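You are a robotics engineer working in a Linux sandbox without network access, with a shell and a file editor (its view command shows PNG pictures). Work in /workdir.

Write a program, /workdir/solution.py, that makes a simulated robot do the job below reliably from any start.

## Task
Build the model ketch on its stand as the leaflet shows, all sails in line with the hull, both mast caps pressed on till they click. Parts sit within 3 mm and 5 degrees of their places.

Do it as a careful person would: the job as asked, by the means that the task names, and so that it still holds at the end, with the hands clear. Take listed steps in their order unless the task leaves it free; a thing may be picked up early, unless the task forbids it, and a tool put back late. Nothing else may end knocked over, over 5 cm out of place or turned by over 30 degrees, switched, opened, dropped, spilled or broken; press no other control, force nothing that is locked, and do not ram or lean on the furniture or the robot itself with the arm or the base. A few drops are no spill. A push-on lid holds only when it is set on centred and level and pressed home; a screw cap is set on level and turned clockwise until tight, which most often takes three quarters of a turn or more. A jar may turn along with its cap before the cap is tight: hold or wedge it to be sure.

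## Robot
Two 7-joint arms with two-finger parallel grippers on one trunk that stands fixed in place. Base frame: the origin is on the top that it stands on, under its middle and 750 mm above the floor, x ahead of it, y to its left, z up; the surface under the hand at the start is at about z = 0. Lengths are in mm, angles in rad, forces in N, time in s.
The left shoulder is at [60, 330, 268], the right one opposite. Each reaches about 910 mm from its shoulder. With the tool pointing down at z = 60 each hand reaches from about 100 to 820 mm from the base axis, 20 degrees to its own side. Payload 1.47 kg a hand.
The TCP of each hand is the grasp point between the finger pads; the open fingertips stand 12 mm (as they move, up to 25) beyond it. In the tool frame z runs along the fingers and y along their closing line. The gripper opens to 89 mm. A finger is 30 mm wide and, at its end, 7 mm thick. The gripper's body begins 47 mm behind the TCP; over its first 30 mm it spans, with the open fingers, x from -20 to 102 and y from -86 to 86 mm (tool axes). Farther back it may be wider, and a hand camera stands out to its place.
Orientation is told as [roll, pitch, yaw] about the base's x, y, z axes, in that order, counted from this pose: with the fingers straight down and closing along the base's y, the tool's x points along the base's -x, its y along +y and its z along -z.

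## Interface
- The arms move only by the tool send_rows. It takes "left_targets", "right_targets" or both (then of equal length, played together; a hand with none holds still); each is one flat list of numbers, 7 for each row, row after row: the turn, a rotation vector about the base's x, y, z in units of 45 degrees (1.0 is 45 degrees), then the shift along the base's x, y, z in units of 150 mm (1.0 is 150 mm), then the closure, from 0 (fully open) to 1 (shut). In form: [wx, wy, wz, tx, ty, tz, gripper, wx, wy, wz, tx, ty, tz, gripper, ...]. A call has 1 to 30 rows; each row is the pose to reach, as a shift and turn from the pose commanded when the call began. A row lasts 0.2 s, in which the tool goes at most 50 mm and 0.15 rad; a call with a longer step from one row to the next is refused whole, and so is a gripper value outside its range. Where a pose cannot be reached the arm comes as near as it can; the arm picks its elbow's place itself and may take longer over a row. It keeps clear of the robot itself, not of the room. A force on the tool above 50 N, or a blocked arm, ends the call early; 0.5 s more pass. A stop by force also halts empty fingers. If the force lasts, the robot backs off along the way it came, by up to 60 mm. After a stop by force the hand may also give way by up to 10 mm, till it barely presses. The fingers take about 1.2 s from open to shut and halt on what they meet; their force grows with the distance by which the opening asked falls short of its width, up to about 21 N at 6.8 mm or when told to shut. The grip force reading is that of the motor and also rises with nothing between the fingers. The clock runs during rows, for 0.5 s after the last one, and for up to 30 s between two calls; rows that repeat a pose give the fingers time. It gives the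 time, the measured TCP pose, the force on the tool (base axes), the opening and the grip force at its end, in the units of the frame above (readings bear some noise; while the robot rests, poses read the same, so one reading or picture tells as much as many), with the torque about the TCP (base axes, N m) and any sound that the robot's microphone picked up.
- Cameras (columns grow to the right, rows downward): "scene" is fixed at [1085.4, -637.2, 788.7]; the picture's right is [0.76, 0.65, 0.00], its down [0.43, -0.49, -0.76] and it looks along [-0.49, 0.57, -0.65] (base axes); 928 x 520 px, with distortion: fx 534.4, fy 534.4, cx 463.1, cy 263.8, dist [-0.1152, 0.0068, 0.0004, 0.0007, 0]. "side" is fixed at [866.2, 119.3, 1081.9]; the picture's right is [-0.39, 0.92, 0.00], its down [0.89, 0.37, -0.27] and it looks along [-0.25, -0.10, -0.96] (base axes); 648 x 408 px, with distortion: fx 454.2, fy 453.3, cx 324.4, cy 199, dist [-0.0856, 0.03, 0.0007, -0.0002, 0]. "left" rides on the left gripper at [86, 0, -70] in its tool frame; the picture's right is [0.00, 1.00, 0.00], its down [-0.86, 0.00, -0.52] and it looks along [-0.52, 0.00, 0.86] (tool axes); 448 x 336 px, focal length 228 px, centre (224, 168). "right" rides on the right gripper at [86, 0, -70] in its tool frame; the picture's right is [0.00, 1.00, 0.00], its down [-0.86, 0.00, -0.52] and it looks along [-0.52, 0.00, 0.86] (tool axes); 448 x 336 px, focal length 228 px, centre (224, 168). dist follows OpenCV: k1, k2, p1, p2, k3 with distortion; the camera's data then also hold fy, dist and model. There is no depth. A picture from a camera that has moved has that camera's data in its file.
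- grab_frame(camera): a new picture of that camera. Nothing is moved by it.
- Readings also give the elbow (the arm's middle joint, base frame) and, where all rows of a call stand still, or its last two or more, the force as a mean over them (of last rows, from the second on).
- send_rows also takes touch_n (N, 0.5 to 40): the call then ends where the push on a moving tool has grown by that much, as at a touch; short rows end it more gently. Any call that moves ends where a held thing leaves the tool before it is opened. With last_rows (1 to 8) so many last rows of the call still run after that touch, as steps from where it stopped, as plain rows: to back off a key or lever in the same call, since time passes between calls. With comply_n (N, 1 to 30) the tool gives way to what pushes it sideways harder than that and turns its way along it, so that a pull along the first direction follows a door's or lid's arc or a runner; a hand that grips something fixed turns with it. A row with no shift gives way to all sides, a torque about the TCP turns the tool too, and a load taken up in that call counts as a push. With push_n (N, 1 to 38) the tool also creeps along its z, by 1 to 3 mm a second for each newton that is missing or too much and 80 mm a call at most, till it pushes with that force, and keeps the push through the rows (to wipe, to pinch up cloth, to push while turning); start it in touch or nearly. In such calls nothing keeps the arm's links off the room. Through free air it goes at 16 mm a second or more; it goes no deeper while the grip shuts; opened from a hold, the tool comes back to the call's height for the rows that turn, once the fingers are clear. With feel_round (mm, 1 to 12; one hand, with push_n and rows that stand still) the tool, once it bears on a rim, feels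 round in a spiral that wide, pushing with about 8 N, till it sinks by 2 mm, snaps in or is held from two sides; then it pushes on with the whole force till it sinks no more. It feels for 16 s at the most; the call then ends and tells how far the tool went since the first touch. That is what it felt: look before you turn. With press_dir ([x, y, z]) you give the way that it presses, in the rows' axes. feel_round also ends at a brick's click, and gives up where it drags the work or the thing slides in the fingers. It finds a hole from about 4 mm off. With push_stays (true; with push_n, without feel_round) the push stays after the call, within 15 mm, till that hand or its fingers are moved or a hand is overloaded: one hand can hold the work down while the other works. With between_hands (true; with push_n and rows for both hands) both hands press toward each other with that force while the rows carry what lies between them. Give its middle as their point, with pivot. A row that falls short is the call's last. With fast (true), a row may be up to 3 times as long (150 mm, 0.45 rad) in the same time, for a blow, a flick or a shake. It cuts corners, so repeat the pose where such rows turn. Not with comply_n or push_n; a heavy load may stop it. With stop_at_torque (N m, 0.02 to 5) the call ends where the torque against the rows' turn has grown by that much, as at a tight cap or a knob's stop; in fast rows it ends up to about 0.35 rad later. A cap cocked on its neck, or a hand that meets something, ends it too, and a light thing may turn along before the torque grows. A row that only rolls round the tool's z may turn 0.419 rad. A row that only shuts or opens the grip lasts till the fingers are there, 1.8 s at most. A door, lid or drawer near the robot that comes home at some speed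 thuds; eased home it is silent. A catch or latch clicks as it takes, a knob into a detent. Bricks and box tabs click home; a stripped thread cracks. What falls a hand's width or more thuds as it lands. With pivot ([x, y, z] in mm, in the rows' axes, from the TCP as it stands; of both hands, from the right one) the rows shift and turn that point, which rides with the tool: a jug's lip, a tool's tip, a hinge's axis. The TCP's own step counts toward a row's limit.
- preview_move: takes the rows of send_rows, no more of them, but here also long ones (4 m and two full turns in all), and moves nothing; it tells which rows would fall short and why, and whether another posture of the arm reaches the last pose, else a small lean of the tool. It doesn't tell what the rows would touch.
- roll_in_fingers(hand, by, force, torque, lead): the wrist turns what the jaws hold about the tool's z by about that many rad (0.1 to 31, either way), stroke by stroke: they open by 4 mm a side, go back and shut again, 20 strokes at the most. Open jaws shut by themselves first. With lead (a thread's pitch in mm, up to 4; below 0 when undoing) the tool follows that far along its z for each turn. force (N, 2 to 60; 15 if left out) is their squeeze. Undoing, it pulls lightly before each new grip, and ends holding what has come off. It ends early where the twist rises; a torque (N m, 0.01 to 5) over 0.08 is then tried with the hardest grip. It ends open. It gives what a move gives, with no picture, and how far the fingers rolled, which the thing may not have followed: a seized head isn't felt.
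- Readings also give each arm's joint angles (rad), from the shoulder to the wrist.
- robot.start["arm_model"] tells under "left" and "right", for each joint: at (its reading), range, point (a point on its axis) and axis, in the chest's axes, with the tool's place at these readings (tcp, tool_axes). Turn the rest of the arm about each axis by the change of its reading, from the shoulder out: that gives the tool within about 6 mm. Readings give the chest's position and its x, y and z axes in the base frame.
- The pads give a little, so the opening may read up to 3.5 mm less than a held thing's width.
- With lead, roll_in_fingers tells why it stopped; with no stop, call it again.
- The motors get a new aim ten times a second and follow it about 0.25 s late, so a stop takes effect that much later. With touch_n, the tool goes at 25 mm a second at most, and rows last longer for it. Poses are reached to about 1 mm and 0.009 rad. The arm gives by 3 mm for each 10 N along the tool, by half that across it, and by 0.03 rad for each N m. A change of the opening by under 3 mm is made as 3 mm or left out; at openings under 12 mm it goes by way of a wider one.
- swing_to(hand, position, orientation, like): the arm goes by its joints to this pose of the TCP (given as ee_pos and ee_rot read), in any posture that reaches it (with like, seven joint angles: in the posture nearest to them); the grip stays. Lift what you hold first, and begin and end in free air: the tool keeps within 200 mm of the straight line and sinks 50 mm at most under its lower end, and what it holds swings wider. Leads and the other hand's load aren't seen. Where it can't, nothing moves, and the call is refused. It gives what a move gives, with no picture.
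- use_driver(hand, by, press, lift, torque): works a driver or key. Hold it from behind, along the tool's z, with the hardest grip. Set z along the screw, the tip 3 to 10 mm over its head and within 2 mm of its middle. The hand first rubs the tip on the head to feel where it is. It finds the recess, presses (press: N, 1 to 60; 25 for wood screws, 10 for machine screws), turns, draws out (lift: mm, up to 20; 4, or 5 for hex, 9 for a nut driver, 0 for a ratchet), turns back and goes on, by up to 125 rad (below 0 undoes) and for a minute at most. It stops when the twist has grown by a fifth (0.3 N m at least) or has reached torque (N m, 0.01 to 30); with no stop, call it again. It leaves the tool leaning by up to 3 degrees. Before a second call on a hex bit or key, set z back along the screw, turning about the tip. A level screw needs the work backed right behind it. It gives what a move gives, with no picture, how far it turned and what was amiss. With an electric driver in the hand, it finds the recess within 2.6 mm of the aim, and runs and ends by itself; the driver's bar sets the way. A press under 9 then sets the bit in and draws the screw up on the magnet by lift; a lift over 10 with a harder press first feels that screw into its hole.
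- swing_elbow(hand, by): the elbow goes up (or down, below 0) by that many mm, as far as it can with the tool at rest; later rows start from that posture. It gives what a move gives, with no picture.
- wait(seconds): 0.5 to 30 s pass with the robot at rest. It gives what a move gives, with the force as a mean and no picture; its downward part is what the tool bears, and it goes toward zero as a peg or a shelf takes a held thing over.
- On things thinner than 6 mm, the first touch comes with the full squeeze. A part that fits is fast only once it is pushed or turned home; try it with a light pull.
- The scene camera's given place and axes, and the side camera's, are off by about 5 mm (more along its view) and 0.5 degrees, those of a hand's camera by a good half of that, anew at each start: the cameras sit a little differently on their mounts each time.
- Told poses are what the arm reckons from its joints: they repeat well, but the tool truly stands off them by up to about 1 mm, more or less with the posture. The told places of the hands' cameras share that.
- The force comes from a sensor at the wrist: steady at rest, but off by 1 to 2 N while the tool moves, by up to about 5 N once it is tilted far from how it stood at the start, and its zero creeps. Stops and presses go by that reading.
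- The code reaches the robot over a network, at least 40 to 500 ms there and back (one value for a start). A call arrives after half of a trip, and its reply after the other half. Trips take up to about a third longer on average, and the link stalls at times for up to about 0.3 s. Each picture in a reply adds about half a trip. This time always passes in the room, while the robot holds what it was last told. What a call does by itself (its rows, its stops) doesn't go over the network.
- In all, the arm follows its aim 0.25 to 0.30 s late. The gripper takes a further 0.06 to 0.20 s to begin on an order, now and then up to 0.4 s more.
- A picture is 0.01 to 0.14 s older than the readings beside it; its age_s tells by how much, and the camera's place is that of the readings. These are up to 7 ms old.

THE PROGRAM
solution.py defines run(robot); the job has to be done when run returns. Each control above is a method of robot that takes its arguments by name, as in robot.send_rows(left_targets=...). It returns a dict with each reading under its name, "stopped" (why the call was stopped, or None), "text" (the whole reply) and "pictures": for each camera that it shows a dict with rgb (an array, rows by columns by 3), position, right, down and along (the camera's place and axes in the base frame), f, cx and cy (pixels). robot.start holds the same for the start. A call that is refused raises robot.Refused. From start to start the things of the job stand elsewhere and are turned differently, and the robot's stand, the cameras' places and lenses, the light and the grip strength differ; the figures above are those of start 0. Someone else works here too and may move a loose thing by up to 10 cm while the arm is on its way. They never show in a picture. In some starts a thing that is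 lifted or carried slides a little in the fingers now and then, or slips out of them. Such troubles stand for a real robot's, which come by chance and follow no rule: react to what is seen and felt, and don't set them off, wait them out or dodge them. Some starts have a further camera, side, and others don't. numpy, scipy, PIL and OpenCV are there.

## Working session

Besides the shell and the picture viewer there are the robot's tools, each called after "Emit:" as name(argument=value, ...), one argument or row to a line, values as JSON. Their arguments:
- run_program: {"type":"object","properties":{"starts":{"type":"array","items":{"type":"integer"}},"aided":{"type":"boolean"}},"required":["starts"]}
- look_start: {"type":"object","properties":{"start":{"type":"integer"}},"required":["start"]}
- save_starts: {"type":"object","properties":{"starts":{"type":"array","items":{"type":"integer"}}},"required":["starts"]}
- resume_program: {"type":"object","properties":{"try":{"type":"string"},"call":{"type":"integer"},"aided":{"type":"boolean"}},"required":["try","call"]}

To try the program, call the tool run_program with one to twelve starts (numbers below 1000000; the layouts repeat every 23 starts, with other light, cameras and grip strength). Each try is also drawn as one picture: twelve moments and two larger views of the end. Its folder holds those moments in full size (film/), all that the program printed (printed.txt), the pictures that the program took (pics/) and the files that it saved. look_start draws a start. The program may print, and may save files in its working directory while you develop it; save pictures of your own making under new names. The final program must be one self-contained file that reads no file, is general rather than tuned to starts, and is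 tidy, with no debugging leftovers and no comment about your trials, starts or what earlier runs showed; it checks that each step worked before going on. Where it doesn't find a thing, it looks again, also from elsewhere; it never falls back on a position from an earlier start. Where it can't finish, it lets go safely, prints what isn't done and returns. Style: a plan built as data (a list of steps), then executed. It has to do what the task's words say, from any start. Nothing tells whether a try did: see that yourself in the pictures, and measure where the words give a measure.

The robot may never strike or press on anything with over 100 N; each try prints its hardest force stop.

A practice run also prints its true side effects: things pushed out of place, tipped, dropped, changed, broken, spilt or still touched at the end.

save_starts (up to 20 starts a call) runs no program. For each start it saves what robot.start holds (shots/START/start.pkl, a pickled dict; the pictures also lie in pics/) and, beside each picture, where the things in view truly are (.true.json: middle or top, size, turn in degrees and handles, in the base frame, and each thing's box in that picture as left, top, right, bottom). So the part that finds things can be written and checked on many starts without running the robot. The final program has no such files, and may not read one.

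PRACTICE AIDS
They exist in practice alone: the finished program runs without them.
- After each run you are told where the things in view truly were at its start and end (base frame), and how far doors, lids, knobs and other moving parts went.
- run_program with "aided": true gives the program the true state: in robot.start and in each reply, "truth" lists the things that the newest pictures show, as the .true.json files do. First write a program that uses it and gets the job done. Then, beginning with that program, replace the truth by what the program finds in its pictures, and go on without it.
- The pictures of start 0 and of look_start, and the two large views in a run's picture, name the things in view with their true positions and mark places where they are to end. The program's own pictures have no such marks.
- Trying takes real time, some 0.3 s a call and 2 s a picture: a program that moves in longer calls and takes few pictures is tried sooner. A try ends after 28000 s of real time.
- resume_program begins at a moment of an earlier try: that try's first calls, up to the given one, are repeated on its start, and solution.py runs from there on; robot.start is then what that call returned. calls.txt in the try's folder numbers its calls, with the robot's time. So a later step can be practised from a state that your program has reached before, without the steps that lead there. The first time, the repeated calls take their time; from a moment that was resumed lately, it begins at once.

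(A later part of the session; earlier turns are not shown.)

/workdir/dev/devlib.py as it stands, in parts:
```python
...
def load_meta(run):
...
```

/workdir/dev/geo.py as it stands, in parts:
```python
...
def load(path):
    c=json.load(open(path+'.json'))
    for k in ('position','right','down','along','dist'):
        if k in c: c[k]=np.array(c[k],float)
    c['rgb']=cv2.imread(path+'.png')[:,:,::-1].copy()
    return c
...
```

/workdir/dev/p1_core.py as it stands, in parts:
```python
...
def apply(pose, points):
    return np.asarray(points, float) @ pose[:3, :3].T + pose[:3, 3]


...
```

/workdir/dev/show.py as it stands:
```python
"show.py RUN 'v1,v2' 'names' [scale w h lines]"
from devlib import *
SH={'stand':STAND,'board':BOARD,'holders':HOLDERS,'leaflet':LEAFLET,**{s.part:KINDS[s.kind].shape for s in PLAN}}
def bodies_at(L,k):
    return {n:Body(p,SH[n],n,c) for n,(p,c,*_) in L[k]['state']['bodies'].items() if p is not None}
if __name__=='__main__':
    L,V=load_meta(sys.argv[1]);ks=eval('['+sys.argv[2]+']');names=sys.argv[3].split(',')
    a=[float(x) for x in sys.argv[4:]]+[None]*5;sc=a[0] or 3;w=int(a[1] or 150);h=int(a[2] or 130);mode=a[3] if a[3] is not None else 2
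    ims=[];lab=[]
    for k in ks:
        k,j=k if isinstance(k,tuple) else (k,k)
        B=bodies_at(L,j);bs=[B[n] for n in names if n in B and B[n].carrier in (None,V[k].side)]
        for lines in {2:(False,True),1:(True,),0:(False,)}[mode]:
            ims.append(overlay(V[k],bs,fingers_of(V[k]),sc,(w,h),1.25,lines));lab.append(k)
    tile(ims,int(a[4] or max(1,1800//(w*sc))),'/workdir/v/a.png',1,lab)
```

```bash
cd /workdir; cut -c1-175 runs/023_start16/printed.txt | sed 's/^\[[0-9]* c[0-9]* /[/' | head -150
```

```text
[v0] ready [499.5 -65.9  11.4] [array([-0.79,  1.4 ,  0.56,  0.4 ,  0.03, -0.11]), array([ 2.42,  1.81, -2.83, -0.43, -0.12,  0.07])]
[v0] == cabin
[v2]   located cabin 0.54 at [ 515.5 -489.2   19.9] hd -35.6 tilt 15.1 TRUE [516.0, -490.0, 20.0] -36.0 15
[v2]   plan right cost 4.3 tilt 11 grasp [ 7.6  0.  29.8] z [ 0.13  0.   -0.99] x [0.99 0.   0.13] open 48.8
[v3]   hover 0.65 at [ 515.1 -489.3   19.9] hd -35.6 tilt 15.3 TRUE [516.0, -490.0, 20.0] -36.0 15
[v4]   around at [ 515.4 -489.1   19.9] hd -35.3 tilt 15.8 TRUE [516.0, -490.0, 20.0] -36.0 15
[v4]   gripped 30.8 force [0.1 0.1 0.2]
[v6]   held [0.63 0.6 ] gain [0. 0.]  opening 30.8 moved [ 0.1 -0.1  0. ] [ 0.1 -0.8 -0.1] force [ 0.3  0.2 -0.3]
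[v7]   held [0.63 0.59] gain [-0.   -0.01]  opening 30.8 moved [-0.   0.1  0.1] [ 0.2 -1.1 -0. ] force [ 0.1  0.2 -0.8]
[v7]   seat 0.67 moved [ 0.2 -0.9  0.5] [ 0.4 -0.3 -0.1]
[v8]   held [0.59 0.6 ] gain [0. 0.]  opening 30.8 moved [ 0.3  0.1 -0.1] [ 0.2 -0.7 -0.2] force [ 0.3  0.2 -0.5]
[v8]   seat 0.59 moved [-0.2 -0.1 -0.3] [-0.3 -0.1  0.2]
[v9]   held [0.61 0.59] gain [0.01 0.  ]  opening 30.8 moved [ 0.1  0.  -0. ] [ 0.2 -0.9  0. ] force [ 0.6  0.2 -0.5]
[v9]   seat 0.58 moved [ 0.  -0.1  0. ] [-0.1  0.   0. ]
[v9]     left 0.4 against 2.2 across [ 1.2 -1.7 -0. ] aside [ 0.  0. -0.] None
[v9]     left 0.3 against 4.5 across [ 0.6 -1.4 -0. ] aside [ 0.4 -0.6 -0. ] None
[v9]   fed True
[v10]   rel [-0.2 -0.2  0.3]
[v12]   seat 0.64 moved [-0.1  0.1  0.1] [-0.   0.5 -0. ]
[v12]   placed 0.57 error [0.4 1.4] rel [ 0.1  0.5 -0.3] at [ 500.1 -123.   101. ] hd 90.4 tilt 2.0 TRUE [501.0, -123.0, 101.0] 91.0 0
[v12] == lifebuoy
[v14]   located lifebuoy 0.61 at [ 611.6 -190.7   15.3] hd -132.5 tilt 0.2 TRUE [612.0, -190.0, 15.0] -163.0 0
[v14]   plan right cost 7.2 tilt 0 grasp [ 0.   0.  26.1] z [ 0.  0. -1.] x [-1.  0.  0.] open 41.8
[v15]   hover 0.48 at [ 611.5 -190.9   15.3] hd -42.5 tilt 0.2 TRUE [612.0, -190.0, 15.0] -163.0 0
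[v16]   around at [ 611.3 -190.8   15.2] hd -42.5 tilt 0.2 TRUE [612.0, -190.0, 15.0] -163.0 0
[v16]   gripped 23.5 force [ 0.1  0.4 -0.6]
[v18]   held [0.52 0.42] gain [0.01 0.  ]  opening 23.5 moved [-0.1  0.   0.2] [-0.1  0.4  0. ] force [-0.2  0.  -0.6]
[v19]   held [0.45 0.44] gain [0.02 0.02]  opening 23.5 moved [0.2 0.  0.1] [ 0.1 -0.2 -0. ] force [ 0.   0.1 -0.7]
[v19]   seat 0.47 moved [ 0.  -0.1  0.3] [ 0.3 -0.1  0.1]
[v20]   held [0.51 0.44] gain [0.01 0.01]  opening 23.5 moved [ 0.3 -0.  -0. ] [-0.  -0.3 -0. ] force [ 0.   0.2 -0.9]
[v20]   seat 0.51 moved [-0.3 -0.6  0.6] [ 0.5 -0.1  0. ]
[v21]   held [0.52 0.44] gain [0.01 0.01]  opening 23.5 moved [0.2 0.  0. ] [-0.  -0.2 -0. ] force [ 0.2 -0.1 -0.4]
[v21]   seat 0.53 moved [-0.  -0.1  0.1] [ 0.6 -0.1  0.1]
[v21]     left -0.1 against 0.5 across [-0.   0.1  0. ] aside [0. 0. 0.] None
[v21]     left -0.3 against 3.8 across [-0.7 -0.5  0. ] aside [0. 0. 0.] None
[v21]   fed True
[v22]   rel [ 0.1 -0.8 -0.4]
[v24]   seat 0.57 moved [ 0.5  0.1 -0.4] [ 0.3 -0.2  0. ]
[v24]   placed 0.60 error [0.6 0.5] rel [ 0.2 -0.5  0.3] at [ 501.  -123.7  111.6] hd 90.6 tilt 2.0 TRUE [502.0, -123.0, 111.0] -28.0 0
[v24] == short mast
[v26]   located short mast 0.62 at [ 524.4 -444.3   70.5] hd 90.3 tilt 0.3 TRUE [525.0, -444.0, 71.0] 90.0 0
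[v26]   plan right cost 0.0 tilt 0 grasp [  0.    0.  108.8] z [ 0.  0. -1.] x [-1.  0.  0.] open 25.7
[v27]   hover 0.65 at [ 524.3 -444.4   70.5] hd 90.3 tilt 0.3 TRUE [525.0, -444.0, 71.0] 90.0 0
[v28]   around at [ 524.7 -444.2   70.6] hd 90.3 tilt 0.3 TRUE [525.0, -444.0, 71.0] 90.0 0
[v28]   gripped 8.1 force [ 0.2  0.2 -0.5]
[v30]   held [0.6  0.53] gain [0.03 0.01]  opening 8.1 moved [-0.1 -0.  -0. ] [ 0.2  0.1 -0. ] force [ 0.2  0.4 -0.9]
[v31]   held [0.6  0.53] gain [0.05 0.01]  opening 8.1 moved [0.1 0.2 0. ] [-0.1  0.5 -0. ] force [ 0.2  0.1 -0.8]
[v31]   seat 0.63 moved [ 0.1 -0.3  0.8] [-0.3 -0.1 -0.1]
[v32]   held [0.43 0.52] gain [0.1  0.03]  opening 8.1 moved [-0.1 -0.1 -0. ] [-0.   0.2 -0. ] force [ 0.   0.1 -0.9]
[v32]   seat 0.63 moved [-0.1 -0.1  0.5] [ 0.  -0.   0.1]
[v33]   held [0.47 0.55] gain [0.08 0.  ]  opening 8.1 moved [ 0.1 -0.   0. ] [ 0.   0.5 -0. ] force [ 0.1  0.2 -0.6]
[v33]   seat 0.63 moved [ 0.1 -0.1 -0. ] [ 0.1 -0.   0.1]
[v33]     left 17.6 against 0.4 across [-0.1  0.5 -0. ] aside [ 0.  0. -0.] None
[v33]     left -1.4 against -0.2 across [-0.2  0.2  0. ] aside [ 0.   0.1 -0. ] None
[v33]     left -2.2 against 2.0 across [-0.3  0.1  0. ] aside [ 0.   0.1 -0. ] None
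[v33]     left -2.6 against 3.7 across [-0.5 -0.5  0. ] aside [ 0.   0.1 -0. ] None
[v33]   fed True
[v34]   rel [-0.2 -0.4 -2.6]
[v36]   seat 0.54 moved [ 0.5  0.2 -0.8] [0.1 0.4 0.2]
[v36]   placed 0.54 error [1.5 0.8] rel [ 0.3  0.1 -1.2] at [ 501.  -156.2  146.5] hd 90.9 tilt 0.2 TRUE [501.0, -156.0, 147.0] 90.0 0
[v36] == long mast
[v38]   located long mast 0.68 at [525.  345.1 108.7] hd 89.0 tilt 0.2 TRUE [525.0, 346.0, 109.0] 90.0 0
[v38]   plan left cost 0.0 tilt 0 grasp [  0.    0.  184.8] z [ 0.  0. -1.] x [-1.  0.  0.] open 25.7
[v39]   hover 0.71 at [524.7 345.3 108.7] hd 89.0 tilt 0.2 TRUE [525.0, 346.0, 109.0] 90.0 0
[v40]   around at [524.8 345.5 108.7] hd 89.0 tilt 0.3 TRUE [525.0, 346.0, 109.0] 90.0 0
[v40]   gripped 8.1 force [-0.2  0.5  0. ]
[v42]   held [0.67 0.64] gain [0.   0.03]  opening 8.1 moved [-0.1 -0.   0.1] [ 0.  -0.1 -0. ] force [-0.2  0.3 -0.3]
[v43]   held [0.68 0.63] gain [ 0.01 -0.  ]  opening 8.1 moved [-0.1  0.1  0.1] [-0.1  0.  -0. ] force [-0.2  0.6 -0.1]
[v43]   seat 0.57 moved [-0.5 -0.6  0.4] [-0.1 -0.1 -0.2]
[v44]   held [0.66 0.65] gain [ 0.01 -0.  ]  opening 8.1 moved [0.2 0.  0.1] [-0.   0.3 -0. ] force [-0.1  0.4 -0.1]
[v44]   seat 0.62 moved [ 0.1 -0.   0.5] [ 0.1 -0.1  0. ]
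[v45]   held [0.66 0.63] gain [0.01 0.02]  opening 8.1 moved [0.3 0.  0.2] [-0.   0.4 -0. ] force [-0.4  0.2 -0.1]
[v45]   seat 0.64 moved [ 0.2 -0.1  0.4] [ 0.1 -0.1  0. ]
[v45]     left -2.2 against -0.2 across [ 0.1 -0.3 -0. ] aside [ 0.1  0.  -0. ] None
[v45]     left -2.5 against 2.7 across [-0.1 -0.2  0. ] aside [ 0.1  0.  -0. ] None
[v45]   fed True
[v46]   rel [-0.3 -0.5 -2.5]
[v48]   seat 0.53 moved [ 0.3  0.9 -0.6] [0.  0.3 0. ]
[v48]   placed 0.67 error [2.2 0.8] rel [ 0.3  0.2 -1.5] at [499.1 -11.2 184.7] hd 90.2 tilt 0.2 TRUE [500.0, -11.0, 185.0] 91.0 0
[v48] == small sail
[v50]   located small sail 0.66 at [ 494.3 -348.6   63.6] hd 89.8 tilt 0.9 TRUE [495.0, -348.0, 62.0] 90.0 1
[v50]   plan right cost 0.7 tilt 1 grasp [ 0.  0. 77.] z [ 0.  0. -1.] x [-1.  0.  0.] open 31.6
[v51]   hover 0.69 at [ 494.3 -348.7   63.6] hd 89.7 tilt 0.9 TRUE [495.0, -348.0, 62.0] 90.0 1
[v52]   around at [ 494.2 -348.7   63.6] hd 89.9 tilt 0.8 TRUE [495.0, -348.0, 62.0] 90.0 1
[v52]   gripped 13.5 force [ 1.4  0.2 -0.4]
[v54]   held [0.28 0.34] gain [ 0.01 -0.01]  opening 13.5 moved [-0.4  0.  -0.2] [ 0.1 -0.  -0.1] force [ 0.4 -0.1 -0.9]
[v55]   held [0.36 0.39] gain [-0.01 -0.08]  opening 13.5 moved [-0.3  0.1 -0.2] [-0.2 -0.3 -0.1] force [ 0.3  0.  -0.7]
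[v55]   seat 0.49 moved [ 0.1 -0.  -0. ] [ 0.1 -0.   0. ]
[v56]   held [0.34 0.34] gain [0.03 0.05]  opening 13.5 moved [-0.3  0.1 -0.3] [ 0.   0.2 -0. ] force [ 0.2  0.3 -0.7]
[v56]   seat 0.52 moved [ 0.1  0.1 -0.2] [-0.1  0.1  0. ]
[v57]   held [0.34 0.34] gain [ 0.02 -0.03]  opening 13.5 moved [-0.3  0.1 -0.1] [ 0.1 -0.4 -0. ] force [ 0.   0.2 -0.9]
[v57]   seat 0.47 moved [ 0.1  0.1 -0.3] [-0.  0.  0.]
[v57]     left 95.7 against -0.0 across [0.1 0.5 0. ] aside [0. 0. 0.] None
[v57]     left 93.5 against 0.3 across [-0.   0.5  0. ] aside [0.  0.1 0. ] None
[v57]     left 0.9 against 1.4 across [0.1 0.2 0. ] aside [0.1 0.5 0. ] None
[v57]     left 0.9 against 4.0 across [-0.5 -0.1  0. ] aside [0.1 0.5 0. ] None
[v57]   fed True
[v58]   rel [ 0.2 -0.7  0.8]
[v60]   seat 0.44 moved [-0.1 -0.4  0.3] [ 1.4 -0.2  0. ]
[v60]   placed 0.36 error [0.4 0.4] rel [-0.2 -0.4  0.3] at [ 501.2 -196.4  162.6] hd 90.5 tilt 2.0 TRUE [499.0, -196.0, 162.0] 87.0 2
[v60] == large sail
[v62]   located large sail 0.67 at [ 409.2 -345.7   76.5] hd 90.0 tilt 0.8 TRUE [410.0, -346.0, 75.0] 90.0 1
[v62]   plan left cost 3.2 tilt 22 grasp [14.2  0.  90.1] z [-0.38  0.   -0.92] x [-0.92  0.    0.38] open 31.6
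[v63]   hover 0.63 at [ 409.5 -345.9   76.5] hd 90.4 tilt 0.9 TRUE [410.0, -346.0, 75.0] 90.0 1
[v64]   around at [ 409.8 -345.8   76.6] hd 90.6 tilt 1.1 TRUE [410.0, -346.0, 75.0] 90.0 1
[v64]   gripped 13.5 force [-0.2  0.5 -0.2]
[v66]   held [0.58 0.5 ] gain [0.   0.01]  opening 13.5 moved [-0.1 -0.2 -0.1] [-0.1  0.1 -0.1] force [-0.4  0.5 -0.4]
[v67]   held [0.54 0.49] gain [-0.01 -0.02]  opening 13.5 moved [-0.1 -0.3 -0.2] [-0.1 -0.1 -0.2] force [-0.4  0.4 -0.5]
[v67]   seat 0.45 moved [ 0.1 -0.1 -0. ] [-0.  0. -0.]
[v68]   held [0.48 0.43] gain [0.09 0.06]  opening 13.5 moved [-0.1 -0.2 -0.2] [-0.2 -0.  -0.2] force [-0.4  0.3 -0.6]
[v68]   seat 0.43 moved [ 0.  -0.1  0. ] [-0. -0. -0.]
[v69]   held [0.5  0.42] gain [0.06 0.03]  opening 13.5 moved [ 0.  -0.2 -0.3] [-0.2 -0.2 -0.2] force [-0.3  0.5 -0.5]
[v69]   seat 0.44 moved [-0.2 -0.1  0.1] [ 0.1 -0.1  0. ]
[v69]     left 172.2 against 0.2 across [-0.5  0.2 -0. ] aside [0. 0. 0.] None
[v69]     left 70.4 against -0.2 across [-0.5  0.3  0. ] aside [-0.4  0.1 -0. ] None
[v69]     left 1.4 against 1.1 across [-0.2  0.2  0. ] aside [-0.6  0.2 -0. ] None
[v69]     left 1.3 against 3.4 across [-0.8  0.6  0. ] aside [-0.6  0.2 -0. ] None
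[v69]   fed True
[v70]   rel [ 0.6 -0.1  1.2]
[v72]   seat 0.63 moved [-0.1 -0.5  0.3] [ 1.3 -0.2  0. ]
[v72]   placed 0.54 error [0.8 0.3] rel [0.  0.  0.8] at [499.5 -73.8 176.2] hd 90.8 tilt 1.6 TRUE [500.0, -74.0, 175.0] 91.0 2
[v72] == topsail
[v74]   located topsail 0.70 at [409.9 306.3  41.7] hd 89.9 tilt 1.1 TRUE [410.0, 307.0, 41.0] 90.0 1
[v74]   plan left cost 0.8 tilt 1 grasp [ 0.  0. 64.] z [ 0.  0. -1.] x [-1.  0.  0.] open 31.6
[v75]   hover 0.76 at [409.9 306.5  41.7] hd 89.9 tilt 1.2 TRUE [410.0, 307.0, 41.0] 90.0 1
[v76]   around at [409.9 306.4  41.7] hd 89.9 tilt 1.4 TRUE [410.0, 307.0, 41.0] 90.0 1
[v76]   gripped 13.5 force [-0.2  0.2 -0.3]
[v78]   held [0.08 0.44] gain [ 0.05 -0.05]  opening 0.0 moved [-0.   0.2  0. ] [0.4 0.  0.5] force [ 0.   0.3 -0.4]
[v79]   held [0.23 0.48] gain [ 0.06 -0.2 ]  opening 0.0 moved [ 0.   0.2 -0. ] [-0.3 -0.   0.8] force [ 0.   0.2 -0.5]
[v79]   seat 0.58 moved [ 0.3 -0.  -0. ] [0.  0.1 0. ]
[v80]   held [0.36 0.59] gain [ 0.04 -0.22]  opening 0.0 moved [-0.2  0.1 -0.1] [ 0.3 -0.2  0.3] force [ 0.1  0.1 -0.2]
[v80]   seat 0.60 moved [-0.  -0.1  0.1] [ 0.  -0.1 -0. ]
[v81]   held [0.42 0.5 ] gain [ 0.03 -0.05]  opening 0.0 moved [ 0.1 -0.1  0.1] [-0.1  0.2 -0.3] force [-0.1  0.4 -0.3]
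[v81]   seat 0.64 moved [ 0.1  0.  -0. ] [ 0. -0. -0.]
[v81]     left 38.0 against 0.8 across [-0.4  0.2  0. ] aside [-0.1  0.1  0. ] stop
[v81]     left 37.9 against 0.7 across [-0.3  0.2  0. ] aside [-0.2  0.1  0. ] stop
[v81]     left 37.9 against 0.8 across [-0.3  0.4  0. ] aside [-0.2  0.1  0. ] stop
[v81]     left 37.9 against 1.0 across [-0.4  0.3  0. ] aside [-0.3  0.2  0. ] stop
[v81]     left 37.9 against 1.1 across [-0.3  0.2  0. ] aside [-0.3  0.3  0. ] stop
[v81]     left 38.0 against 1.1 across [-0.4  0.3  0. ] aside [-0.4  0.3  0. ] stop
[v81]     left 38.1 against 1.0 across [-0.2  0.5  0. ] aside [-0.4  0.4  0. ] stop
[v81]     left 38.1 against 0.8 across [-0.3  0.1  0. ] aside [-0.5  0.5  0. ] stop
[v81]     left 38.0 against 0.9 across [-0.3  0.4  0. ] aside [-0.5  0.5  0. ] stop
[v81]     left 37.8 against 1.3 across [-0.4  0.  -0. ] aside [-0.6  0.6  0. ] stop
[v81]     left 37.9 against 1.1 across [-0.4  0.2  0. ] aside [-0.6  0.6  0. ] stop
[v81]     left 37.9 against 0.9 across [-0.2  0.1  0. ] aside [-0.7  0.6  0. ] stop
[v81]     left 38.0 against 0.6 across [-0.3  0.1  0. ] aside [-0.7  0.6  0. ] stop
[v81]     left 37.9 against 1.0 across [-0.4  0.3  0. ] aside [-0.7  0.6  0. ] stop
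[v81]     left 37.9 against 1.1 across [-0.3  0.4  0. ] aside [-0.8  0.7  0. ] stop
[v81]     left 38.0 against 0.9 across [-0.1  0.2  0. ] aside [-0.8  0.8  0. ] stop
```

View /workdir/runs/023_start16/film.png

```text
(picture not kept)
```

```bash
cd /workdir/dev; python - <<'EOF'
from devlib import *
C=pickle.load(open('../runs/023_start16/calls.pkl','rb'))
for i,(n,o,r) in enumerate(C):
    if r.get('stopped') and 'push' not in r['stopped'][:200] : print(i,n,o,r['stopped'][:200], r.get('time'))
L,V=load_meta('023')
for k in range(56,len(L)):
    t=L[k]['truth'];print(k,[(t[n]['yaw'],t[n]['tilt']) for n in ('small sail','large sail','topsail','blue upper hull','short mast','long mast')],t['topsail']['centre'],L[k]['open'])
EOF
```

```text
410 send_rows {} stopped in row 7 (left hand): the held thing left the tool; the commanded pose is now the measured one 1445.9
431 send_rows {'touch_n': 3} stopped in row 1 (left hand): the force on the tool changed by as much as was asked; the commanded pose now lies on the row's line, as far along as the tool got 1468.1
432 send_rows {'touch_n': 3} stopped in row 1 (left hand): the force on the tool changed by as much as was asked; the commanded pose now lies on the row's line, as far along as the tool got 1469.3
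433 send_rows {'touch_n': 3} stopped in row 1 (left hand): the force on the tool changed by as much as was asked; the commanded pose now lies on the row's line, as far along as the tool got 1470.5
434 send_rows {'touch_n': 3} stopped in row 1 (left hand): the force on the tool changed by as much as was asked; the commanded pose now lies on the row's line, as far along as the tool got 1471.6
435 send_rows {'touch_n': 3} stopped in row 1 (left hand): the force on the tool changed by as much as was asked; the commanded pose now lies on the row's line, as far along as the tool got 1472.8
436 send_rows {'touch_n': 3} stopped in row 1 (left hand): the force on the tool changed by as much as was asked; the commanded pose now lies on the row's line, as far along as the tool got 1473.9
437 send_rows {'touch_n': 3} stopped in row 1 (left hand): the force on the tool changed by as much as was asked; the commanded pose now lies on the row's line, as far along as the tool got 1475.1
438 send_rows {'touch_n': 3} stopped in row 1 (left hand): the force on the tool changed by as much as was asked; the commanded pose now lies on the row's line, as far along as the tool got 1476.3
439 send_rows {'touch_n': 3} stopped in row 1 (left hand): the force on the tool changed by as much as was asked; the commanded pose now lies on the row's line, as far along as the tool got 1477.4
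440 send_rows {'touch_n': 3} stopped in row 1 (left hand): the force on the tool changed by as much as was asked; the commanded pose now lies on the row's line, as far along as the tool got 1478.6
441 send_rows {'touch_n': 3} stopped in row 1 (left hand): the force on the tool changed by as much as was asked; the commanded pose now lies on the row's line, as far along as the tool got 1479.8
442 send_rows {'touch_n': 3} stopped in row 1 (left hand): the force on the tool changed by as much as was asked; the commanded pose now lies on the row's line, as far along as the tool got 1480.9
443 send_rows {'touch_n': 3} stopped in row 1 (left hand): the force on the tool changed by as much as was asked; the commanded pose now lies on the row's line, as far along as the tool got 1482.1
444 send_rows {'touch_n': 3} stopped in row 1 (left hand): the force on the tool changed by as much as was asked; the commanded pose now lies on the row's line, as far along as the tool got 1483.2
445 send_rows {'touch_n': 3} stopped in row 1 (left hand): the force on the tool changed by as much as was asked; the commanded pose now lies on the row's line, as far along as the tool got 1484.4
446 send_rows {'touch_n': 3} stopped in row 1 (left hand): the force on the tool changed by as much as was asked; the commanded pose now lies on the row's line, as far along as the tool got 1485.6
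447 send_rows {'touch_n': 3} stopped in row 1 (left hand): the force on the tool changed by as much as was asked; the commanded pose now lies on the row's line, as far along as the tool got 1486.8
448 send_rows {'touch_n': 3} stopped in row 1 (left hand): the force on the tool changed by as much as was asked; the commanded pose now lies on the row's line, as far along as the tool got 1487.9
449 send_rows {'touch_n': 3} stopped in row 1 (left hand): the force on the tool changed by as much as was asked; the commanded pose now lies on the row's line, as far along as the tool got 1489.2
450 send_rows {'touch_n': 3} stopped in row 1 (left hand): the force on the tool changed by as much as was asked; the commanded pose now lies on the row's line, as far along as the tool got 1490.3
451 send_rows {'touch_n': 3} stopped in row 1 (left hand): the force on the tool changed by as much as was asked; the commanded pose now lies on the row's line, as far along as the tool got 1491.5
452 send_rows {'touch_n': 3} stopped in row 1 (left hand): the force on the tool changed by as much as was asked; the commanded pose now lies on the row's line, as far along as the tool got 1492.7
453 send_rows {'touch_n': 3} stopped in row 1 (left hand): the force on the tool changed by as much as was asked; the commanded pose now lies on the row's line, as far along as the tool got 1493.9
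454 send_rows {'touch_n': 3} stopped in row 1 (left hand): the force on the tool changed by as much as was asked; the commanded pose now lies on the row's line, as far along as the tool got 1495.0
455 send_rows {'touch_n': 3} stopped in row 1 (left hand): the force on the tool changed by as much as was asked; the commanded pose now lies on the row's line, as far along as the tool got 1496.2
456 send_rows {'touch_n': 3} stopped in row 1 (left hand): the force on the tool changed by as much as was asked; the commanded pose now lies on the row's line, as far along as the tool got 1497.3
457 send_rows {'touch_n': 3} stopped in row 1 (left hand): the force on the tool changed by as much as was asked; the commanded pose now lies on the row's line, as far along as the tool got 1498.5
458 send_rows {'touch_n': 3} stopped in row 1 (left hand): the force on the tool changed by as much as was asked; the commanded pose now lies on the row's line, as far along as the tool got 1499.7
459 send_rows {'touch_n': 3} stopped in row 1 (left hand): the force on the tool changed by as much as was asked; the commanded pose now lies on the row's line, as far along as the tool got 1500.8
460 send_rows {'touch_n': 3} stopped in row 1 (left hand): the force on the tool changed by as much as was asked; the commanded pose now lies on the row's line, as far along as the tool got 1502.0
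461 send_rows {'touch_n': 3} stopped in row 1 (left hand): the force on the tool changed by as much as was asked; the commanded pose now lies on the row's line, as far along as the tool got 1503.2
462 send_rows {'touch_n': 3} stopped in row 1 (left hand): the force on the tool changed by as much as was asked; the commanded pose now lies on the row's line, as far along as the tool got 1504.3
463 send_rows {'touch_n': 3} stopped in row 1 (left hand): the force on the tool changed by as much as was asked; the commanded pose now lies on the row's line, as far along as the tool got 1505.5
464 send_rows {'touch_n': 3} stopped in row 1 (left hand): the force on the tool changed by as much as was asked; the commanded pose now lies on the row's line, as far along as the tool got 1506.7
465 send_rows {'touch_n': 3} stopped in row 1 (left hand): the force on the tool changed by as much as was asked; the commanded pose now lies on the row's line, as far along as the tool got 1507.8
466 send_rows {'touch_n': 3} stopped in row 1 (left hand): the force on the tool changed by as much as was asked; the commanded pose now lies on the row's line, as far along as the tool got 1509.0
467 send_rows {'touch_n': 3} stopped in row 1 (left hand): the force on the tool changed by as much as was asked; the commanded pose now lies on the row's line, as far along as the tool got 1510.1
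468 send_rows {'touch_n': 3} stopped in row 1 (left hand): the force on the tool changed by as much as was asked; the commanded pose now lies on the row's line, as far along as the tool got 1511.3
469 send_rows {'touch_n': 3} stopped in row 1 (left hand): the force on the tool changed by as much as was asked; the commanded pose now lies on the row's line, as far along as the tool got 1512.5
470 send_rows {'touch_n': 3} stopped in row 1 (left hand): the force on the tool changed by as much as was asked; the commanded pose now lies on the row's line, as far along as the tool got 1513.6
471 send_rows {'touch_n': 3} stopped in row 1 (left hand): the force on the tool changed by as much as was asked; the commanded pose now lies on the row's line, as far along as the tool got 1514.7
472 send_rows {'touch_n': 3} stopped in row 1 (left hand): the force on the tool changed by as much as was asked; the commanded pose now lies on the row's line, as far along as the tool got 1515.9
473 send_rows {'touch_n': 3} stopped in row 1 (left hand): the force on the tool changed by as much as was asked; the commanded pose now lies on the row's line, as far along as the tool got 1517.1
474 send_rows {'touch_n': 3} stopped in row 1 (left hand): the force on the tool changed by as much as was asked; the commanded pose now lies on the row's line, as far along as the tool got 1518.3
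475 send_rows {'touch_n': 3} stopped in row 1 (left hand): the force on the tool changed by as much as was asked; the commanded pose now lies on the row's line, as far along as the tool got 1519.4
476 send_rows {'touch_n': 3} stopped in row 1 (left hand): the force on the tool changed by as much as was asked; the commanded pose now lies on the row's line, as far along as the tool got 1520.5
477 send_rows {'touch_n': 3} stopped in row 1 (left hand): the force on the tool changed by as much as was asked; the commanded pose now lies on the row's line, as far along as the tool got 1521.7
478 send_rows {'touch_n': 3} stopped in row 1 (left hand): the force on the tool changed by as much as was asked; the commanded pose now lies on the row's line, as far along as the tool got 1523.0
479 send_rows {'touch_n': 3} stopped in row 1 (left hand): the force on the tool changed by as much as was asked; the commanded pose now lies on the row's line, as far along as the tool got 1524.1
480 send_rows {'touch_n': 3} stopped in row 1 (left hand): the force on the tool changed by as much as was asked; the commanded pose now lies on the row's line, as far along as the tool got 1525.4
481 send_rows {'touch_n': 3} stopped in row 1 (left hand): the force on the tool changed by as much as was asked; the commanded pose now lies on the row's line, as far along as the tool got 1526.6
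482 send_rows {'touch_n': 3} stopped in row 1 (left hand): the force on the tool changed by as much as was asked; the commanded pose now lies on the row's line, as far along as the tool got 1527.7
483 send_rows {'touch_n': 3} stopped in row 1 (left hand): the force on the tool changed by as much as was asked; the commanded pose now lies on the row's line, as far along as the tool got 1528.8
484 send_rows {'touch_n': 3} stopped in row 1 (left hand): the force on the tool changed by as much as was asked; the commanded pose now lies on the row's line, as far along as the tool got 1530.0
485 send_rows {'touch_n': 3} stopped in row 1 (left hand): the force on the tool changed by as much as was asked; the commanded pose now lies on the row's line, as far along as the tool got 1531.2
486 send_rows {'touch_n': 3} stopped in row 1 (left hand): the force on the tool changed by as much as was asked; the commanded pose now lies on the row's line, as far along as the tool got 1532.4
487 send_rows {'touch_n': 3} stopped in row 1 (left hand): the force on the tool changed by as much as was asked; the commanded pose now lies on the row's line, as far along as the tool got 1533.5
488 send_rows {'touch_n': 3} stopped in row 1 (left hand): the force on the tool changed by as much as was asked; the commanded pose now lies on the row's line, as far along as the tool got 1534.7
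489 send_rows {'touch_n': 3} stopped in row 1 (left hand): the force on the tool changed by as much as was asked; the commanded pose now lies on the row's line, as far along as the tool got 1535.8
490 send_rows {'touch_n': 3} stopped in row 1 (left hand): the force on the tool changed by as much as was asked; the commanded pose now lies on the row's line, as far along as the tool got 1537.0
491 send_rows {'touch_n': 3} stopped in row 1 (left hand): the force on the tool changed by as much as was asked; the commanded pose now lies on the row's line, as far along as the tool got 1538.2
492 send_rows {'touch_n': 3} stopped in row 1 (left hand): the force on the tool changed by as much as was asked; the commanded pose now lies on the row's line, as far along as the tool got 1539.3
493 send_rows {'touch_n': 3} stopped in row 1 (left hand): the force on the tool changed by as much as was asked; the commanded pose now lies on the row's line, as far along as the tool got 1540.5
494 send_rows {'touch_n': 3} stopped in row 1 (left hand): the force on the tool changed by as much as was asked; the commanded pose now lies on the row's line, as far along as the tool got 1541.7
495 send_rows {'touch_n': 3} stopped in row 1 (left hand): the force on the tool changed by as much as was asked; the commanded pose now lies on the row's line, as far along as the tool got 1542.8
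496 send_rows {'touch_n': 3} stopped in row 1 (left hand): the force on the tool changed by as much as was asked; the commanded pose now lies on the row's line, as far along as the tool got 1544.2
497 send_rows {'touch_n': 3} stopped in row 1 (left hand): the force on the tool changed by as much as was asked; the commanded pose now lies on the row's line, as far along as the tool got 1545.3
498 send_rows {'touch_n': 3} stopped in row 1 (left hand): the force on the tool changed by as much as was asked; the commanded pose now lies on the row's line, as far along as the tool got 1546.7
499 send_rows {'touch_n': 3} stopped in row 1 (left hand): the force on the tool changed by as much as was asked; the commanded pose now lies on the row's line, as far along as the tool got 1547.8
500 send_rows {'touch_n': 3} stopped in row 1 (left hand): the force on the tool changed by as much as was asked; the commanded pose now lies on the row's line, as far along as the tool got 1549.0
501 send_rows {'touch_n': 3} stopped in row 1 (left hand): the force on the tool changed by as much as was asked; the commanded pose now lies on the row's line, as far along as the tool got 1550.2
502 send_rows {'touch_n': 3} stopped in row 1 (left hand): the force on the tool changed by as much as was asked; the commanded pose now lies on the row's line, as far along as the tool got 1551.4
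503 send_rows {'touch_n': 3} stopped in row 1 (left hand): the force on the tool changed by as much as was asked; the commanded pose now lies on the row's line, as far along as the tool got 1552.5
504 send_rows {'touch_n': 3} stopped in row 1 (left hand): the force on the tool changed by as much as was asked; the commanded pose now lies on the row's line, as far along as the tool got 1553.7
505 send_rows {'touch_n': 3} stopped in row 1 (left hand): the force on the tool changed by as much as was asked; the commanded pose now lies on the row's line, as far along as the tool got 1554.8
506 send_rows {'touch_n': 3} stopped in row 1 (left hand): the force on the tool changed by as much as was asked; the commanded pose now lies on the row's line, as far along as the tool got 1556.0
< truncated lines 78-305 >
... {'touch_n': 3} stopped in row 1 (left hand): the force on the tool changed by as much as was asked; the commanded pose now lies on the row's line, as far along as the tool got 1824.8
735 send_rows {'touch_n': 3} stopped in row 1 (left hand): the force on the tool changed by as much as was asked; the commanded pose now lies on the row's line, as far along as the tool got 1825.9
736 send_rows {'touch_n': 3} stopped in row 1 (left hand): the force on the tool changed by as much as was asked; the commanded pose now lies on the row's line, as far along as the tool got 1827.2
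737 send_rows {'touch_n': 3} stopped in row 1 (left hand): the force on the tool changed by as much as was asked; the commanded pose now lies on the row's line, as far along as the tool got 1828.3
738 send_rows {'touch_n': 3} stopped in row 1 (left hand): the force on the tool changed by as much as was asked; the commanded pose now lies on the row's line, as far along as the tool got 1829.5
739 send_rows {'touch_n': 3} stopped in row 1 (left hand): the force on the tool changed by as much as was asked; the commanded pose now lies on the row's line, as far along as the tool got 1830.7
740 send_rows {'touch_n': 3} stopped in row 1 (left hand): the force on the tool changed by as much as was asked; the commanded pose now lies on the row's line, as far along as the tool got 1831.9
741 send_rows {'touch_n': 3} stopped in row 1 (left hand): the force on the tool changed by as much as was asked; the commanded pose now lies on the row's line, as far along as the tool got 1833.1
742 send_rows {'touch_n': 3} stopped in row 1 (left hand): the force on the tool changed by as much as was asked; the commanded pose now lies on the row's line, as far along as the tool got 1834.3
743 send_rows {'touch_n': 3} stopped in row 1 (left hand): the force on the tool changed by as much as was asked; the commanded pose now lies on the row's line, as far along as the tool got 1835.5
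744 send_rows {'touch_n': 3} stopped in row 1 (left hand): the force on the tool changed by as much as was asked; the commanded pose now lies on the row's line, as far along as the tool got 1836.7
745 send_rows {'touch_n': 3} stopped in row 1 (left hand): the force on the tool changed by as much as was asked; the commanded pose now lies on the row's line, as far along as the tool got 1837.9
746 send_rows {'touch_n': 3} stopped in row 1 (left hand): the force on the tool changed by as much as was asked; the commanded pose now lies on the row's line, as far along as the tool got 1839.0
747 send_rows {'touch_n': 3} stopped in row 1 (left hand): the force on the tool changed by as much as was asked; the commanded pose now lies on the row's line, as far along as the tool got 1840.2
748 send_rows {'touch_n': 3} stopped in row 1 (left hand): the force on the tool changed by as much as was asked; the commanded pose now lies on the row's line, as far along as the tool got 1841.4
749 send_rows {'touch_n': 3} stopped in row 1 (left hand): the force on the tool changed by as much as was asked; the commanded pose now lies on the row's line, as far along as the tool got 1842.6
750 send_rows {'touch_n': 3} stopped in row 1 (left hand): the force on the tool changed by as much as was asked; the commanded pose now lies on the row's line, as far along as the tool got 1843.8
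751 send_rows {'touch_n': 3} stopped in row 1 (left hand): the force on the tool changed by as much as was asked; the commanded pose now lies on the row's line, as far along as the tool got 1845.0
752 send_rows {'touch_n': 3} stopped in row 1 (left hand): the force on the tool changed by as much as was asked; the commanded pose now lies on the row's line, as far along as the tool got 1846.2
753 send_rows {'touch_n': 3} stopped in row 1 (left hand): the force on the tool changed by as much as was asked; the commanded pose now lies on the row's line, as far along as the tool got 1847.3
754 send_rows {'touch_n': 3} stopped in row 1 (left hand): the force on the tool changed by as much as was asked; the commanded pose now lies on the row's line, as far along as the tool got 1848.5
755 send_rows {'touch_n': 3} stopped in row 1 (left hand): the force on the tool changed by as much as was asked; the commanded pose now lies on the row's line, as far along as the tool got 1849.7
756 send_rows {'touch_n': 3} stopped in row 1 (left hand): the force on the tool changed by as much as was asked; the commanded pose now lies on the row's line, as far along as the tool got 1850.9
757 send_rows {'touch_n': 3} stopped in row 1 (left hand): the force on the tool changed by as much as was asked; the commanded pose now lies on the row's line, as far along as the tool got 1852.1
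758 send_rows {'touch_n': 3} stopped in row 1 (left hand): the force on the tool changed by as much as was asked; the commanded pose now lies on the row's line, as far along as the tool got 1853.3
759 send_rows {'touch_n': 3} stopped in row 1 (left hand): the force on the tool changed by as much as was asked; the commanded pose now lies on the row's line, as far along as the tool got 1854.5
760 send_rows {'touch_n': 3} stopped in row 1 (left hand): the force on the tool changed by as much as was asked; the commanded pose now lies on the row's line, as far along as the tool got 1855.6
761 send_rows {'touch_n': 3} stopped in row 1 (left hand): the force on the tool changed by as much as was asked; the commanded pose now lies on the row's line, as far along as the tool got 1856.8
762 send_rows {'touch_n': 3} stopped in row 1 (left hand): the force on the tool changed by as much as was asked; the commanded pose now lies on the row's line, as far along as the tool got 1858.0
763 send_rows {'touch_n': 3} stopped in row 1 (left hand): the force on the tool changed by as much as was asked; the commanded pose now lies on the row's line, as far along as the tool got 1859.2
764 send_rows {'touch_n': 3} stopped in row 1 (left hand): the force on the tool changed by as much as was asked; the commanded pose now lies on the row's line, as far along as the tool got 1860.4
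765 send_rows {'touch_n': 3} stopped in row 1 (left hand): the force on the tool changed by as much as was asked; the commanded pose now lies on the row's line, as far along as the tool got 1861.6
766 send_rows {'touch_n': 3} stopped in row 1 (left hand): the force on the tool changed by as much as was asked; the commanded pose now lies on the row's line, as far along as the tool got 1862.8
767 send_rows {'touch_n': 3} stopped in row 1 (left hand): the force on the tool changed by as much as was asked; the commanded pose now lies on the row's line, as far along as the tool got 1864.0
768 send_rows {'touch_n': 3} stopped in row 1 (left hand): the force on the tool changed by as much as was asked; the commanded pose now lies on the row's line, as far along as the tool got 1865.2
769 send_rows {'touch_n': 3} stopped in row 1 (left hand): the force on the tool changed by as much as was asked; the commanded pose now lies on the row's line, as far along as the tool got 1866.3
770 send_rows {'touch_n': 3} stopped in row 1 (left hand): the force on the tool changed by as much as was asked; the commanded pose now lies on the row's line, as far along as the tool got 1867.5
771 send_rows {'touch_n': 3} stopped in row 1 (left hand): the force on the tool changed by as much as was asked; the commanded pose now lies on the row's line, as far along as the tool got 1868.7
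772 send_rows {'touch_n': 3} stopped in row 1 (left hand): the force on the tool changed by as much as was asked; the commanded pose now lies on the row's line, as far along as the tool got 1870.0
773 send_rows {'touch_n': 3} stopped in row 1 (left hand): the force on the tool changed by as much as was asked; the commanded pose now lies on the row's line, as far along as the tool got 1871.1
774 send_rows {'touch_n': 3} stopped in row 1 (left hand): the force on the tool changed by as much as was asked; the commanded pose now lies on the row's line, as far along as the tool got 1872.3
775 send_rows {'touch_n': 3} stopped in row 1 (left hand): the force on the tool changed by as much as was asked; the commanded pose now lies on the row's line, as far along as the tool got 1873.5
776 send_rows {'touch_n': 3} stopped in row 1 (left hand): the force on the tool changed by as much as was asked; the commanded pose now lies on the row's line, as far along as the tool got 1874.7
777 send_rows {'touch_n': 3} stopped in row 1 (left hand): the force on the tool changed by as much as was asked; the commanded pose now lies on the row's line, as far along as the tool got 1875.8
778 send_rows {'touch_n': 3} stopped in row 1 (left hand): the force on the tool changed by as much as was asked; the commanded pose now lies on the row's line, as far along as the tool got 1877.0
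779 send_rows {'touch_n': 3} stopped in row 1 (left hand): the force on the tool changed by as much as was asked; the commanded pose now lies on the row's line, as far along as the tool got 1878.2
780 send_rows {'touch_n': 3} stopped in row 1 (left hand): the force on the tool changed by as much as was asked; the commanded pose now lies on the row's line, as far along as the tool got 1879.4
781 send_rows {'touch_n': 3} stopped in row 1 (left hand): the force on the tool changed by as much as was asked; the commanded pose now lies on the row's line, as far along as the tool got 1880.6
782 send_rows {'touch_n': 3} stopped in row 1 (left hand): the force on the tool changed by as much as was asked; the commanded pose now lies on the row's line, as far along as the tool got 1881.8
783 send_rows {'touch_n': 3} stopped in row 1 (left hand): the force on the tool changed by as much as was asked; the commanded pose now lies on the row's line, as far along as the tool got 1883.0
784 send_rows {'touch_n': 3} stopped in row 1 (left hand): the force on the tool changed by as much as was asked; the commanded pose now lies on the row's line, as far along as the tool got 1884.1
785 send_rows {'touch_n': 3} stopped in row 1 (left hand): the force on the tool changed by as much as was asked; the commanded pose now lies on the row's line, as far along as the tool got 1885.3
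786 send_rows {'touch_n': 3} stopped in row 1 (left hand): the force on the tool changed by as much as was asked; the commanded pose now lies on the row's line, as far along as the tool got 1886.5
787 send_rows {'touch_n': 3} stopped in row 1 (left hand): the force on the tool changed by as much as was asked; the commanded pose now lies on the row's line, as far along as the tool got 1887.7
788 send_rows {'touch_n': 3} stopped in row 1 (left hand): the force on the tool changed by as much as was asked; the commanded pose now lies on the row's line, as far along as the tool got 1888.8
841 send_rows {'touch_n': 3} stopped in row 1 (left hand): the force on the tool changed by as much as was asked; the commanded pose now lies on the row's line, as far along as the tool got 1952.3
56 [(87.0, 1), (90.0, 1), (90.0, 1), (91.0, 0), (90.0, 0), (91.0, 0)] [410.0, 307.0, 41.0] 13.5
57 [(87.0, 0), (90.0, 1), (90.0, 1), (91.0, 0), (92.0, 1), (91.0, 0)] [410.0, 307.0, 41.0] 13.5
58 [(87.0, 2), (90.0, 1), (90.0, 1), (91.0, 0), (89.0, 1), (91.0, 0)] [410.0, 307.0, 41.0] 22.4
59 [(87.0, 2), (90.0, 1), (90.0, 1), (91.0, 0), (89.0, 1), (91.0, 0)] [410.0, 307.0, 41.0] 79.9
60 [(87.0, 2), (90.0, 1), (90.0, 1), (91.0, 0), (89.0, 1), (91.0, 0)] [410.0, 307.0, 41.0] 79.9
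61 [(87.0, 2), (90.0, 1), (90.0, 1), (91.0, 0), (89.0, 1), (91.0, 0)] [410.0, 307.0, 41.0] 79.9
62 [(87.0, 2), (90.0, 1), (90.0, 1), (91.0, 0), (89.0, 1), (91.0, 0)] [410.0, 307.0, 41.0] 31.6
63 [(87.0, 2), (90.0, 1), (90.0, 1), (91.0, 0), (89.0, 1), (91.0, 0)] [410.0, 307.0, 41.0] 31.6
64 [(87.0, 2), (90.0, 1), (90.0, 1), (91.0, 0), (89.0, 1), (91.0, 0)] [410.0, 307.0, 41.0] 13.5
65 [(87.0, 2), (90.0, 1), (90.0, 1), (91.0, 0), (89.0, 1), (91.0, 0)] [410.0, 307.0, 41.0] 13.5
66 [(87.0, 2), (90.0, 1), (90.0, 1), (91.0, 0), (89.0, 1), (91.0, 0)] [410.0, 307.0, 41.0] 13.5
67 [(87.0, 2), (90.0, 0), (90.0, 1), (91.0, 0), (89.0, 1), (91.0, 0)] [410.0, 307.0, 41.0] 13.5
68 [(87.0, 2), (91.0, 1), (90.0, 1), (91.0, 0), (89.0, 1), (91.0, 0)] [410.0, 307.0, 41.0] 13.5
69 [(87.0, 2), (91.0, 0), (90.0, 1), (91.0, 0), (89.0, 1), (90.0, 0)] [410.0, 307.0, 41.0] 13.5
70 [(87.0, 2), (91.0, 2), (90.0, 1), (91.0, 0), (89.0, 1), (87.0, 2)] [410.0, 307.0, 41.0] 22.4
71 [(87.0, 2), (91.0, 2), (90.0, 1), (91.0, 0), (89.0, 1), (87.0, 2)] [410.0, 307.0, 41.0] 80.5
72 [(87.0, 2), (91.0, 2), (90.0, 1), (91.0, 0), (89.0, 1), (87.0, 2)] [410.0, 307.0, 41.0] 80.5
73 [(87.0, 2), (91.0, 2), (90.0, 1), (91.0, 0), (89.0, 1), (87.0, 2)] [410.0, 307.0, 41.0] 80.5
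74 [(87.0, 2), (91.0, 2), (90.0, 1), (91.0, 0), (89.0, 1), (87.0, 2)] [410.0, 307.0, 41.0] 32.1
75 [(87.0, 2), (91.0, 2), (90.0, 1), (91.0, 0), (89.0, 1), (87.0, 2)] [410.0, 307.0, 41.0] 32.1
76 [(87.0, 2), (91.0, 2), (90.0, 1), (91.0, 0), (89.0, 1), (87.0, 2)] [410.0, 307.0, 41.0] 13.5
77 [(87.0, 2), (91.0, 2), (155.0, 93), (91.0, 0), (89.0, 1), (87.0, 2)] [386.0, 311.0, 13.0] 0.0
78 [(87.0, 2), (91.0, 2), (155.0, 93), (91.0, 0), (89.0, 1), (87.0, 2)] [386.0, 311.0, 13.0] 0.0
79 [(87.0, 2), (91.0, 2), (155.0, 93), (91.0, 0), (89.0, 1), (87.0, 2)] [386.0, 311.0, 13.0] 0.0
80 [(87.0, 2), (91.0, 2), (155.0, 93), (91.0, 0), (89.0, 1), (87.0, 2)] [386.0, 311.0, 13.0] 0.0
81 [(85.0, 2), (103.0, 2), (156.0, 93), (91.0, 0), (89.0, 1), (92.0, 1)] [385.0, 312.0, 13.0] 0.0
82 [(81.0, 2), (103.0, 2), (156.0, 93), (91.0, 0), (89.0, 1), (92.0, 2)] [385.0, 312.0, 13.0] 14.0
83 [(81.0, 2), (103.0, 2), (156.0, 93), (91.0, 0), (89.0, 1), (92.0, 2)] [385.0, 312.0, 13.0] 80.5
84 [(81.0, 2), (103.0, 2), (156.0, 93), (91.0, 0), (89.0, 1), (92.0, 2)] [385.0, 312.0, 13.0] 80.5
85 [(81.0, 2), (103.0, 2), (156.0, 93), (91.0, 0), (89.0, 1), (92.0, 2)] [385.0, 312.0, 13.0] 80.5
86 [(81.0, 2), (103.0, 2), (156.0, 93), (91.0, 0), (89.0, 1), (92.0, 2)] [385.0, 312.0, 13.0] 20.8
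87 [(81.0, 2), (103.0, 2), (156.0, 93), (91.0, 0), (89.0, 1), (92.0, 2)] [385.0, 312.0, 13.0] 20.8
88 [(81.0, 2), (103.0, 2), (156.0, 93), (91.0, 0), (89.0, 1), (92.0, 2)] [385.0, 312.0, 13.0] 2.7
89 [(81.0, 2), (103.0, 2), (156.0, 93), (91.0, 0), (89.0, 1), (92.0, 2)] [385.0, 312.0, 13.0] 2.7
90 [(81.0, 2), (103.0, 2), (156.0, 93), (91.0, 0), (89.0, 1), (92.0, 2)] [385.0, 312.0, 13.0] 2.7
91 [(81.0, 2), (103.0, 2), (156.0, 93), (91.0, 0), (89.0, 1), (92.0, 2)] [385.0, 312.0, 13.0] 2.7
92 [(81.0, 2), (103.0, 2), (156.0, 93), (91.0, 0), (89.0, 1), (92.0, 2)] [385.0, 312.0, 13.0] 2.7
93 [(82.0, 2), (103.0, 2), (156.0, 93), (91.0, 0), (90.0, 1), (92.0, 1)] [385.0, 312.0, 13.0] 2.7
94 [(81.0, 2), (104.0, 2), (156.0, 93), (91.0, 0), (90.0, 1), (92.0, 1)] [385.0, 312.0, 13.0] 14.0
95 [(81.0, 2), (104.0, 2), (156.0, 93), (91.0, 0), (90.0, 1), (92.0, 1)] [385.0, 312.0, 13.0] 79.7
```

```bash
cd /workdir/dev; python - <<'EOF'
from devlib import *
for run in ('020','022','023'):
  L,V=load_meta(run);last=None
  for k,e in enumerate(L):
    B=e['state']['bodies'];p=B['blue hull'][0]
    if p is None or not B['blue hull'][2]: continue
    held=[n for n,b in B.items() if b[1]]
    nxt=[n for n,b in L[k+1]['state']['bodies'].items() if b[1]] if k+1<len(L) else []
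    if held and not nxt:
        P=e['tool']@B[held[0]][0]
        print(run,k,held,'deck z at -143,0,120: %.1f %.1f %.1f roll %.1f'%(*apply(p,[(-143,0,0),(0,0,0),(120,0,0)])[:,2],np.degrees(p[2,1])),'red %.1f'%B['red hull'][0][2,3],'foot',P[:3,3].round(1))
EOF
```

```text
020 46 ['rudder'] deck z at -143,0,120: 87.5 87.7 87.8 roll 0.8 red 39.6 foot [ 500.6 -209.1   84.9]
022 8 ['bowsprit'] deck z at -143,0,120: 88.2 87.9 87.6 roll 0.3 red 39.6 foot [500.5  51.8  91.9]
022 19 ['cask'] deck z at -143,0,120: 86.3 87.1 87.7 roll 0.1 red 39.6 foot [498.1 -94.9  90. ]
022 30 ['hatch'] deck z at -143,0,120: 87.7 87.4 87.2 roll 0.3 red 39.6 foot [498.6  11.5  86.3]
022 41 ['dinghy'] deck z at -143,0,120: 87.3 87.3 87.4 roll -0.1 red 39.6 foot [500.1 -48.7  89.3]
023 9 ['cabin'] deck z at -143,0,120: 87.2 87.2 87.1 roll 0.2 red 39.6 foot [ 500.5 -123.3   87.5]
023 21 ['lifebuoy'] deck z at -143,0,120: 87.4 87.3 87.2 roll 0.7 red 39.6 foot [ 500.8 -123.8  107. ]
023 33 ['short mast'] deck z at -143,0,120: 88.8 88.2 87.7 roll 0.5 red 39.6 foot [ 500.9 -156.7   85.9]
023 45 ['long mast'] deck z at -143,0,120: 88.5 88.8 89.0 roll 0.5 red 39.6 foot [499.3 -12.3  86.4]
023 57 ['small sail'] deck z at -143,0,120: 87.8 88.1 88.4 roll 0.8 red 39.6 foot [ 501.6 -155.4  111. ]
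023 69 ['large sail'] deck z at -143,0,120: 87.8 88.1 88.4 roll 0.8 red 39.6 foot [499.2 -10.6 112.1]
023 81 ['topsail'] deck z at -143,0,120: 87.8 88.1 88.4 roll 0.8 red 39.6 foot [498.1 -15.2 242.9]
023 93 ['foresail'] deck z at -143,0,120: 86.0 88.4 90.5 roll 0.8 red 39.6 foot [498.6  42.2  93.4]
```

```bash
cd /workdir/dev; python show.py 023 '(54,55),(57,58),(59,60),(93,94),(95,95)' 'small sail,foresail,blue hull' 1.6 280 330 1 4
```

```text
(no output)
```

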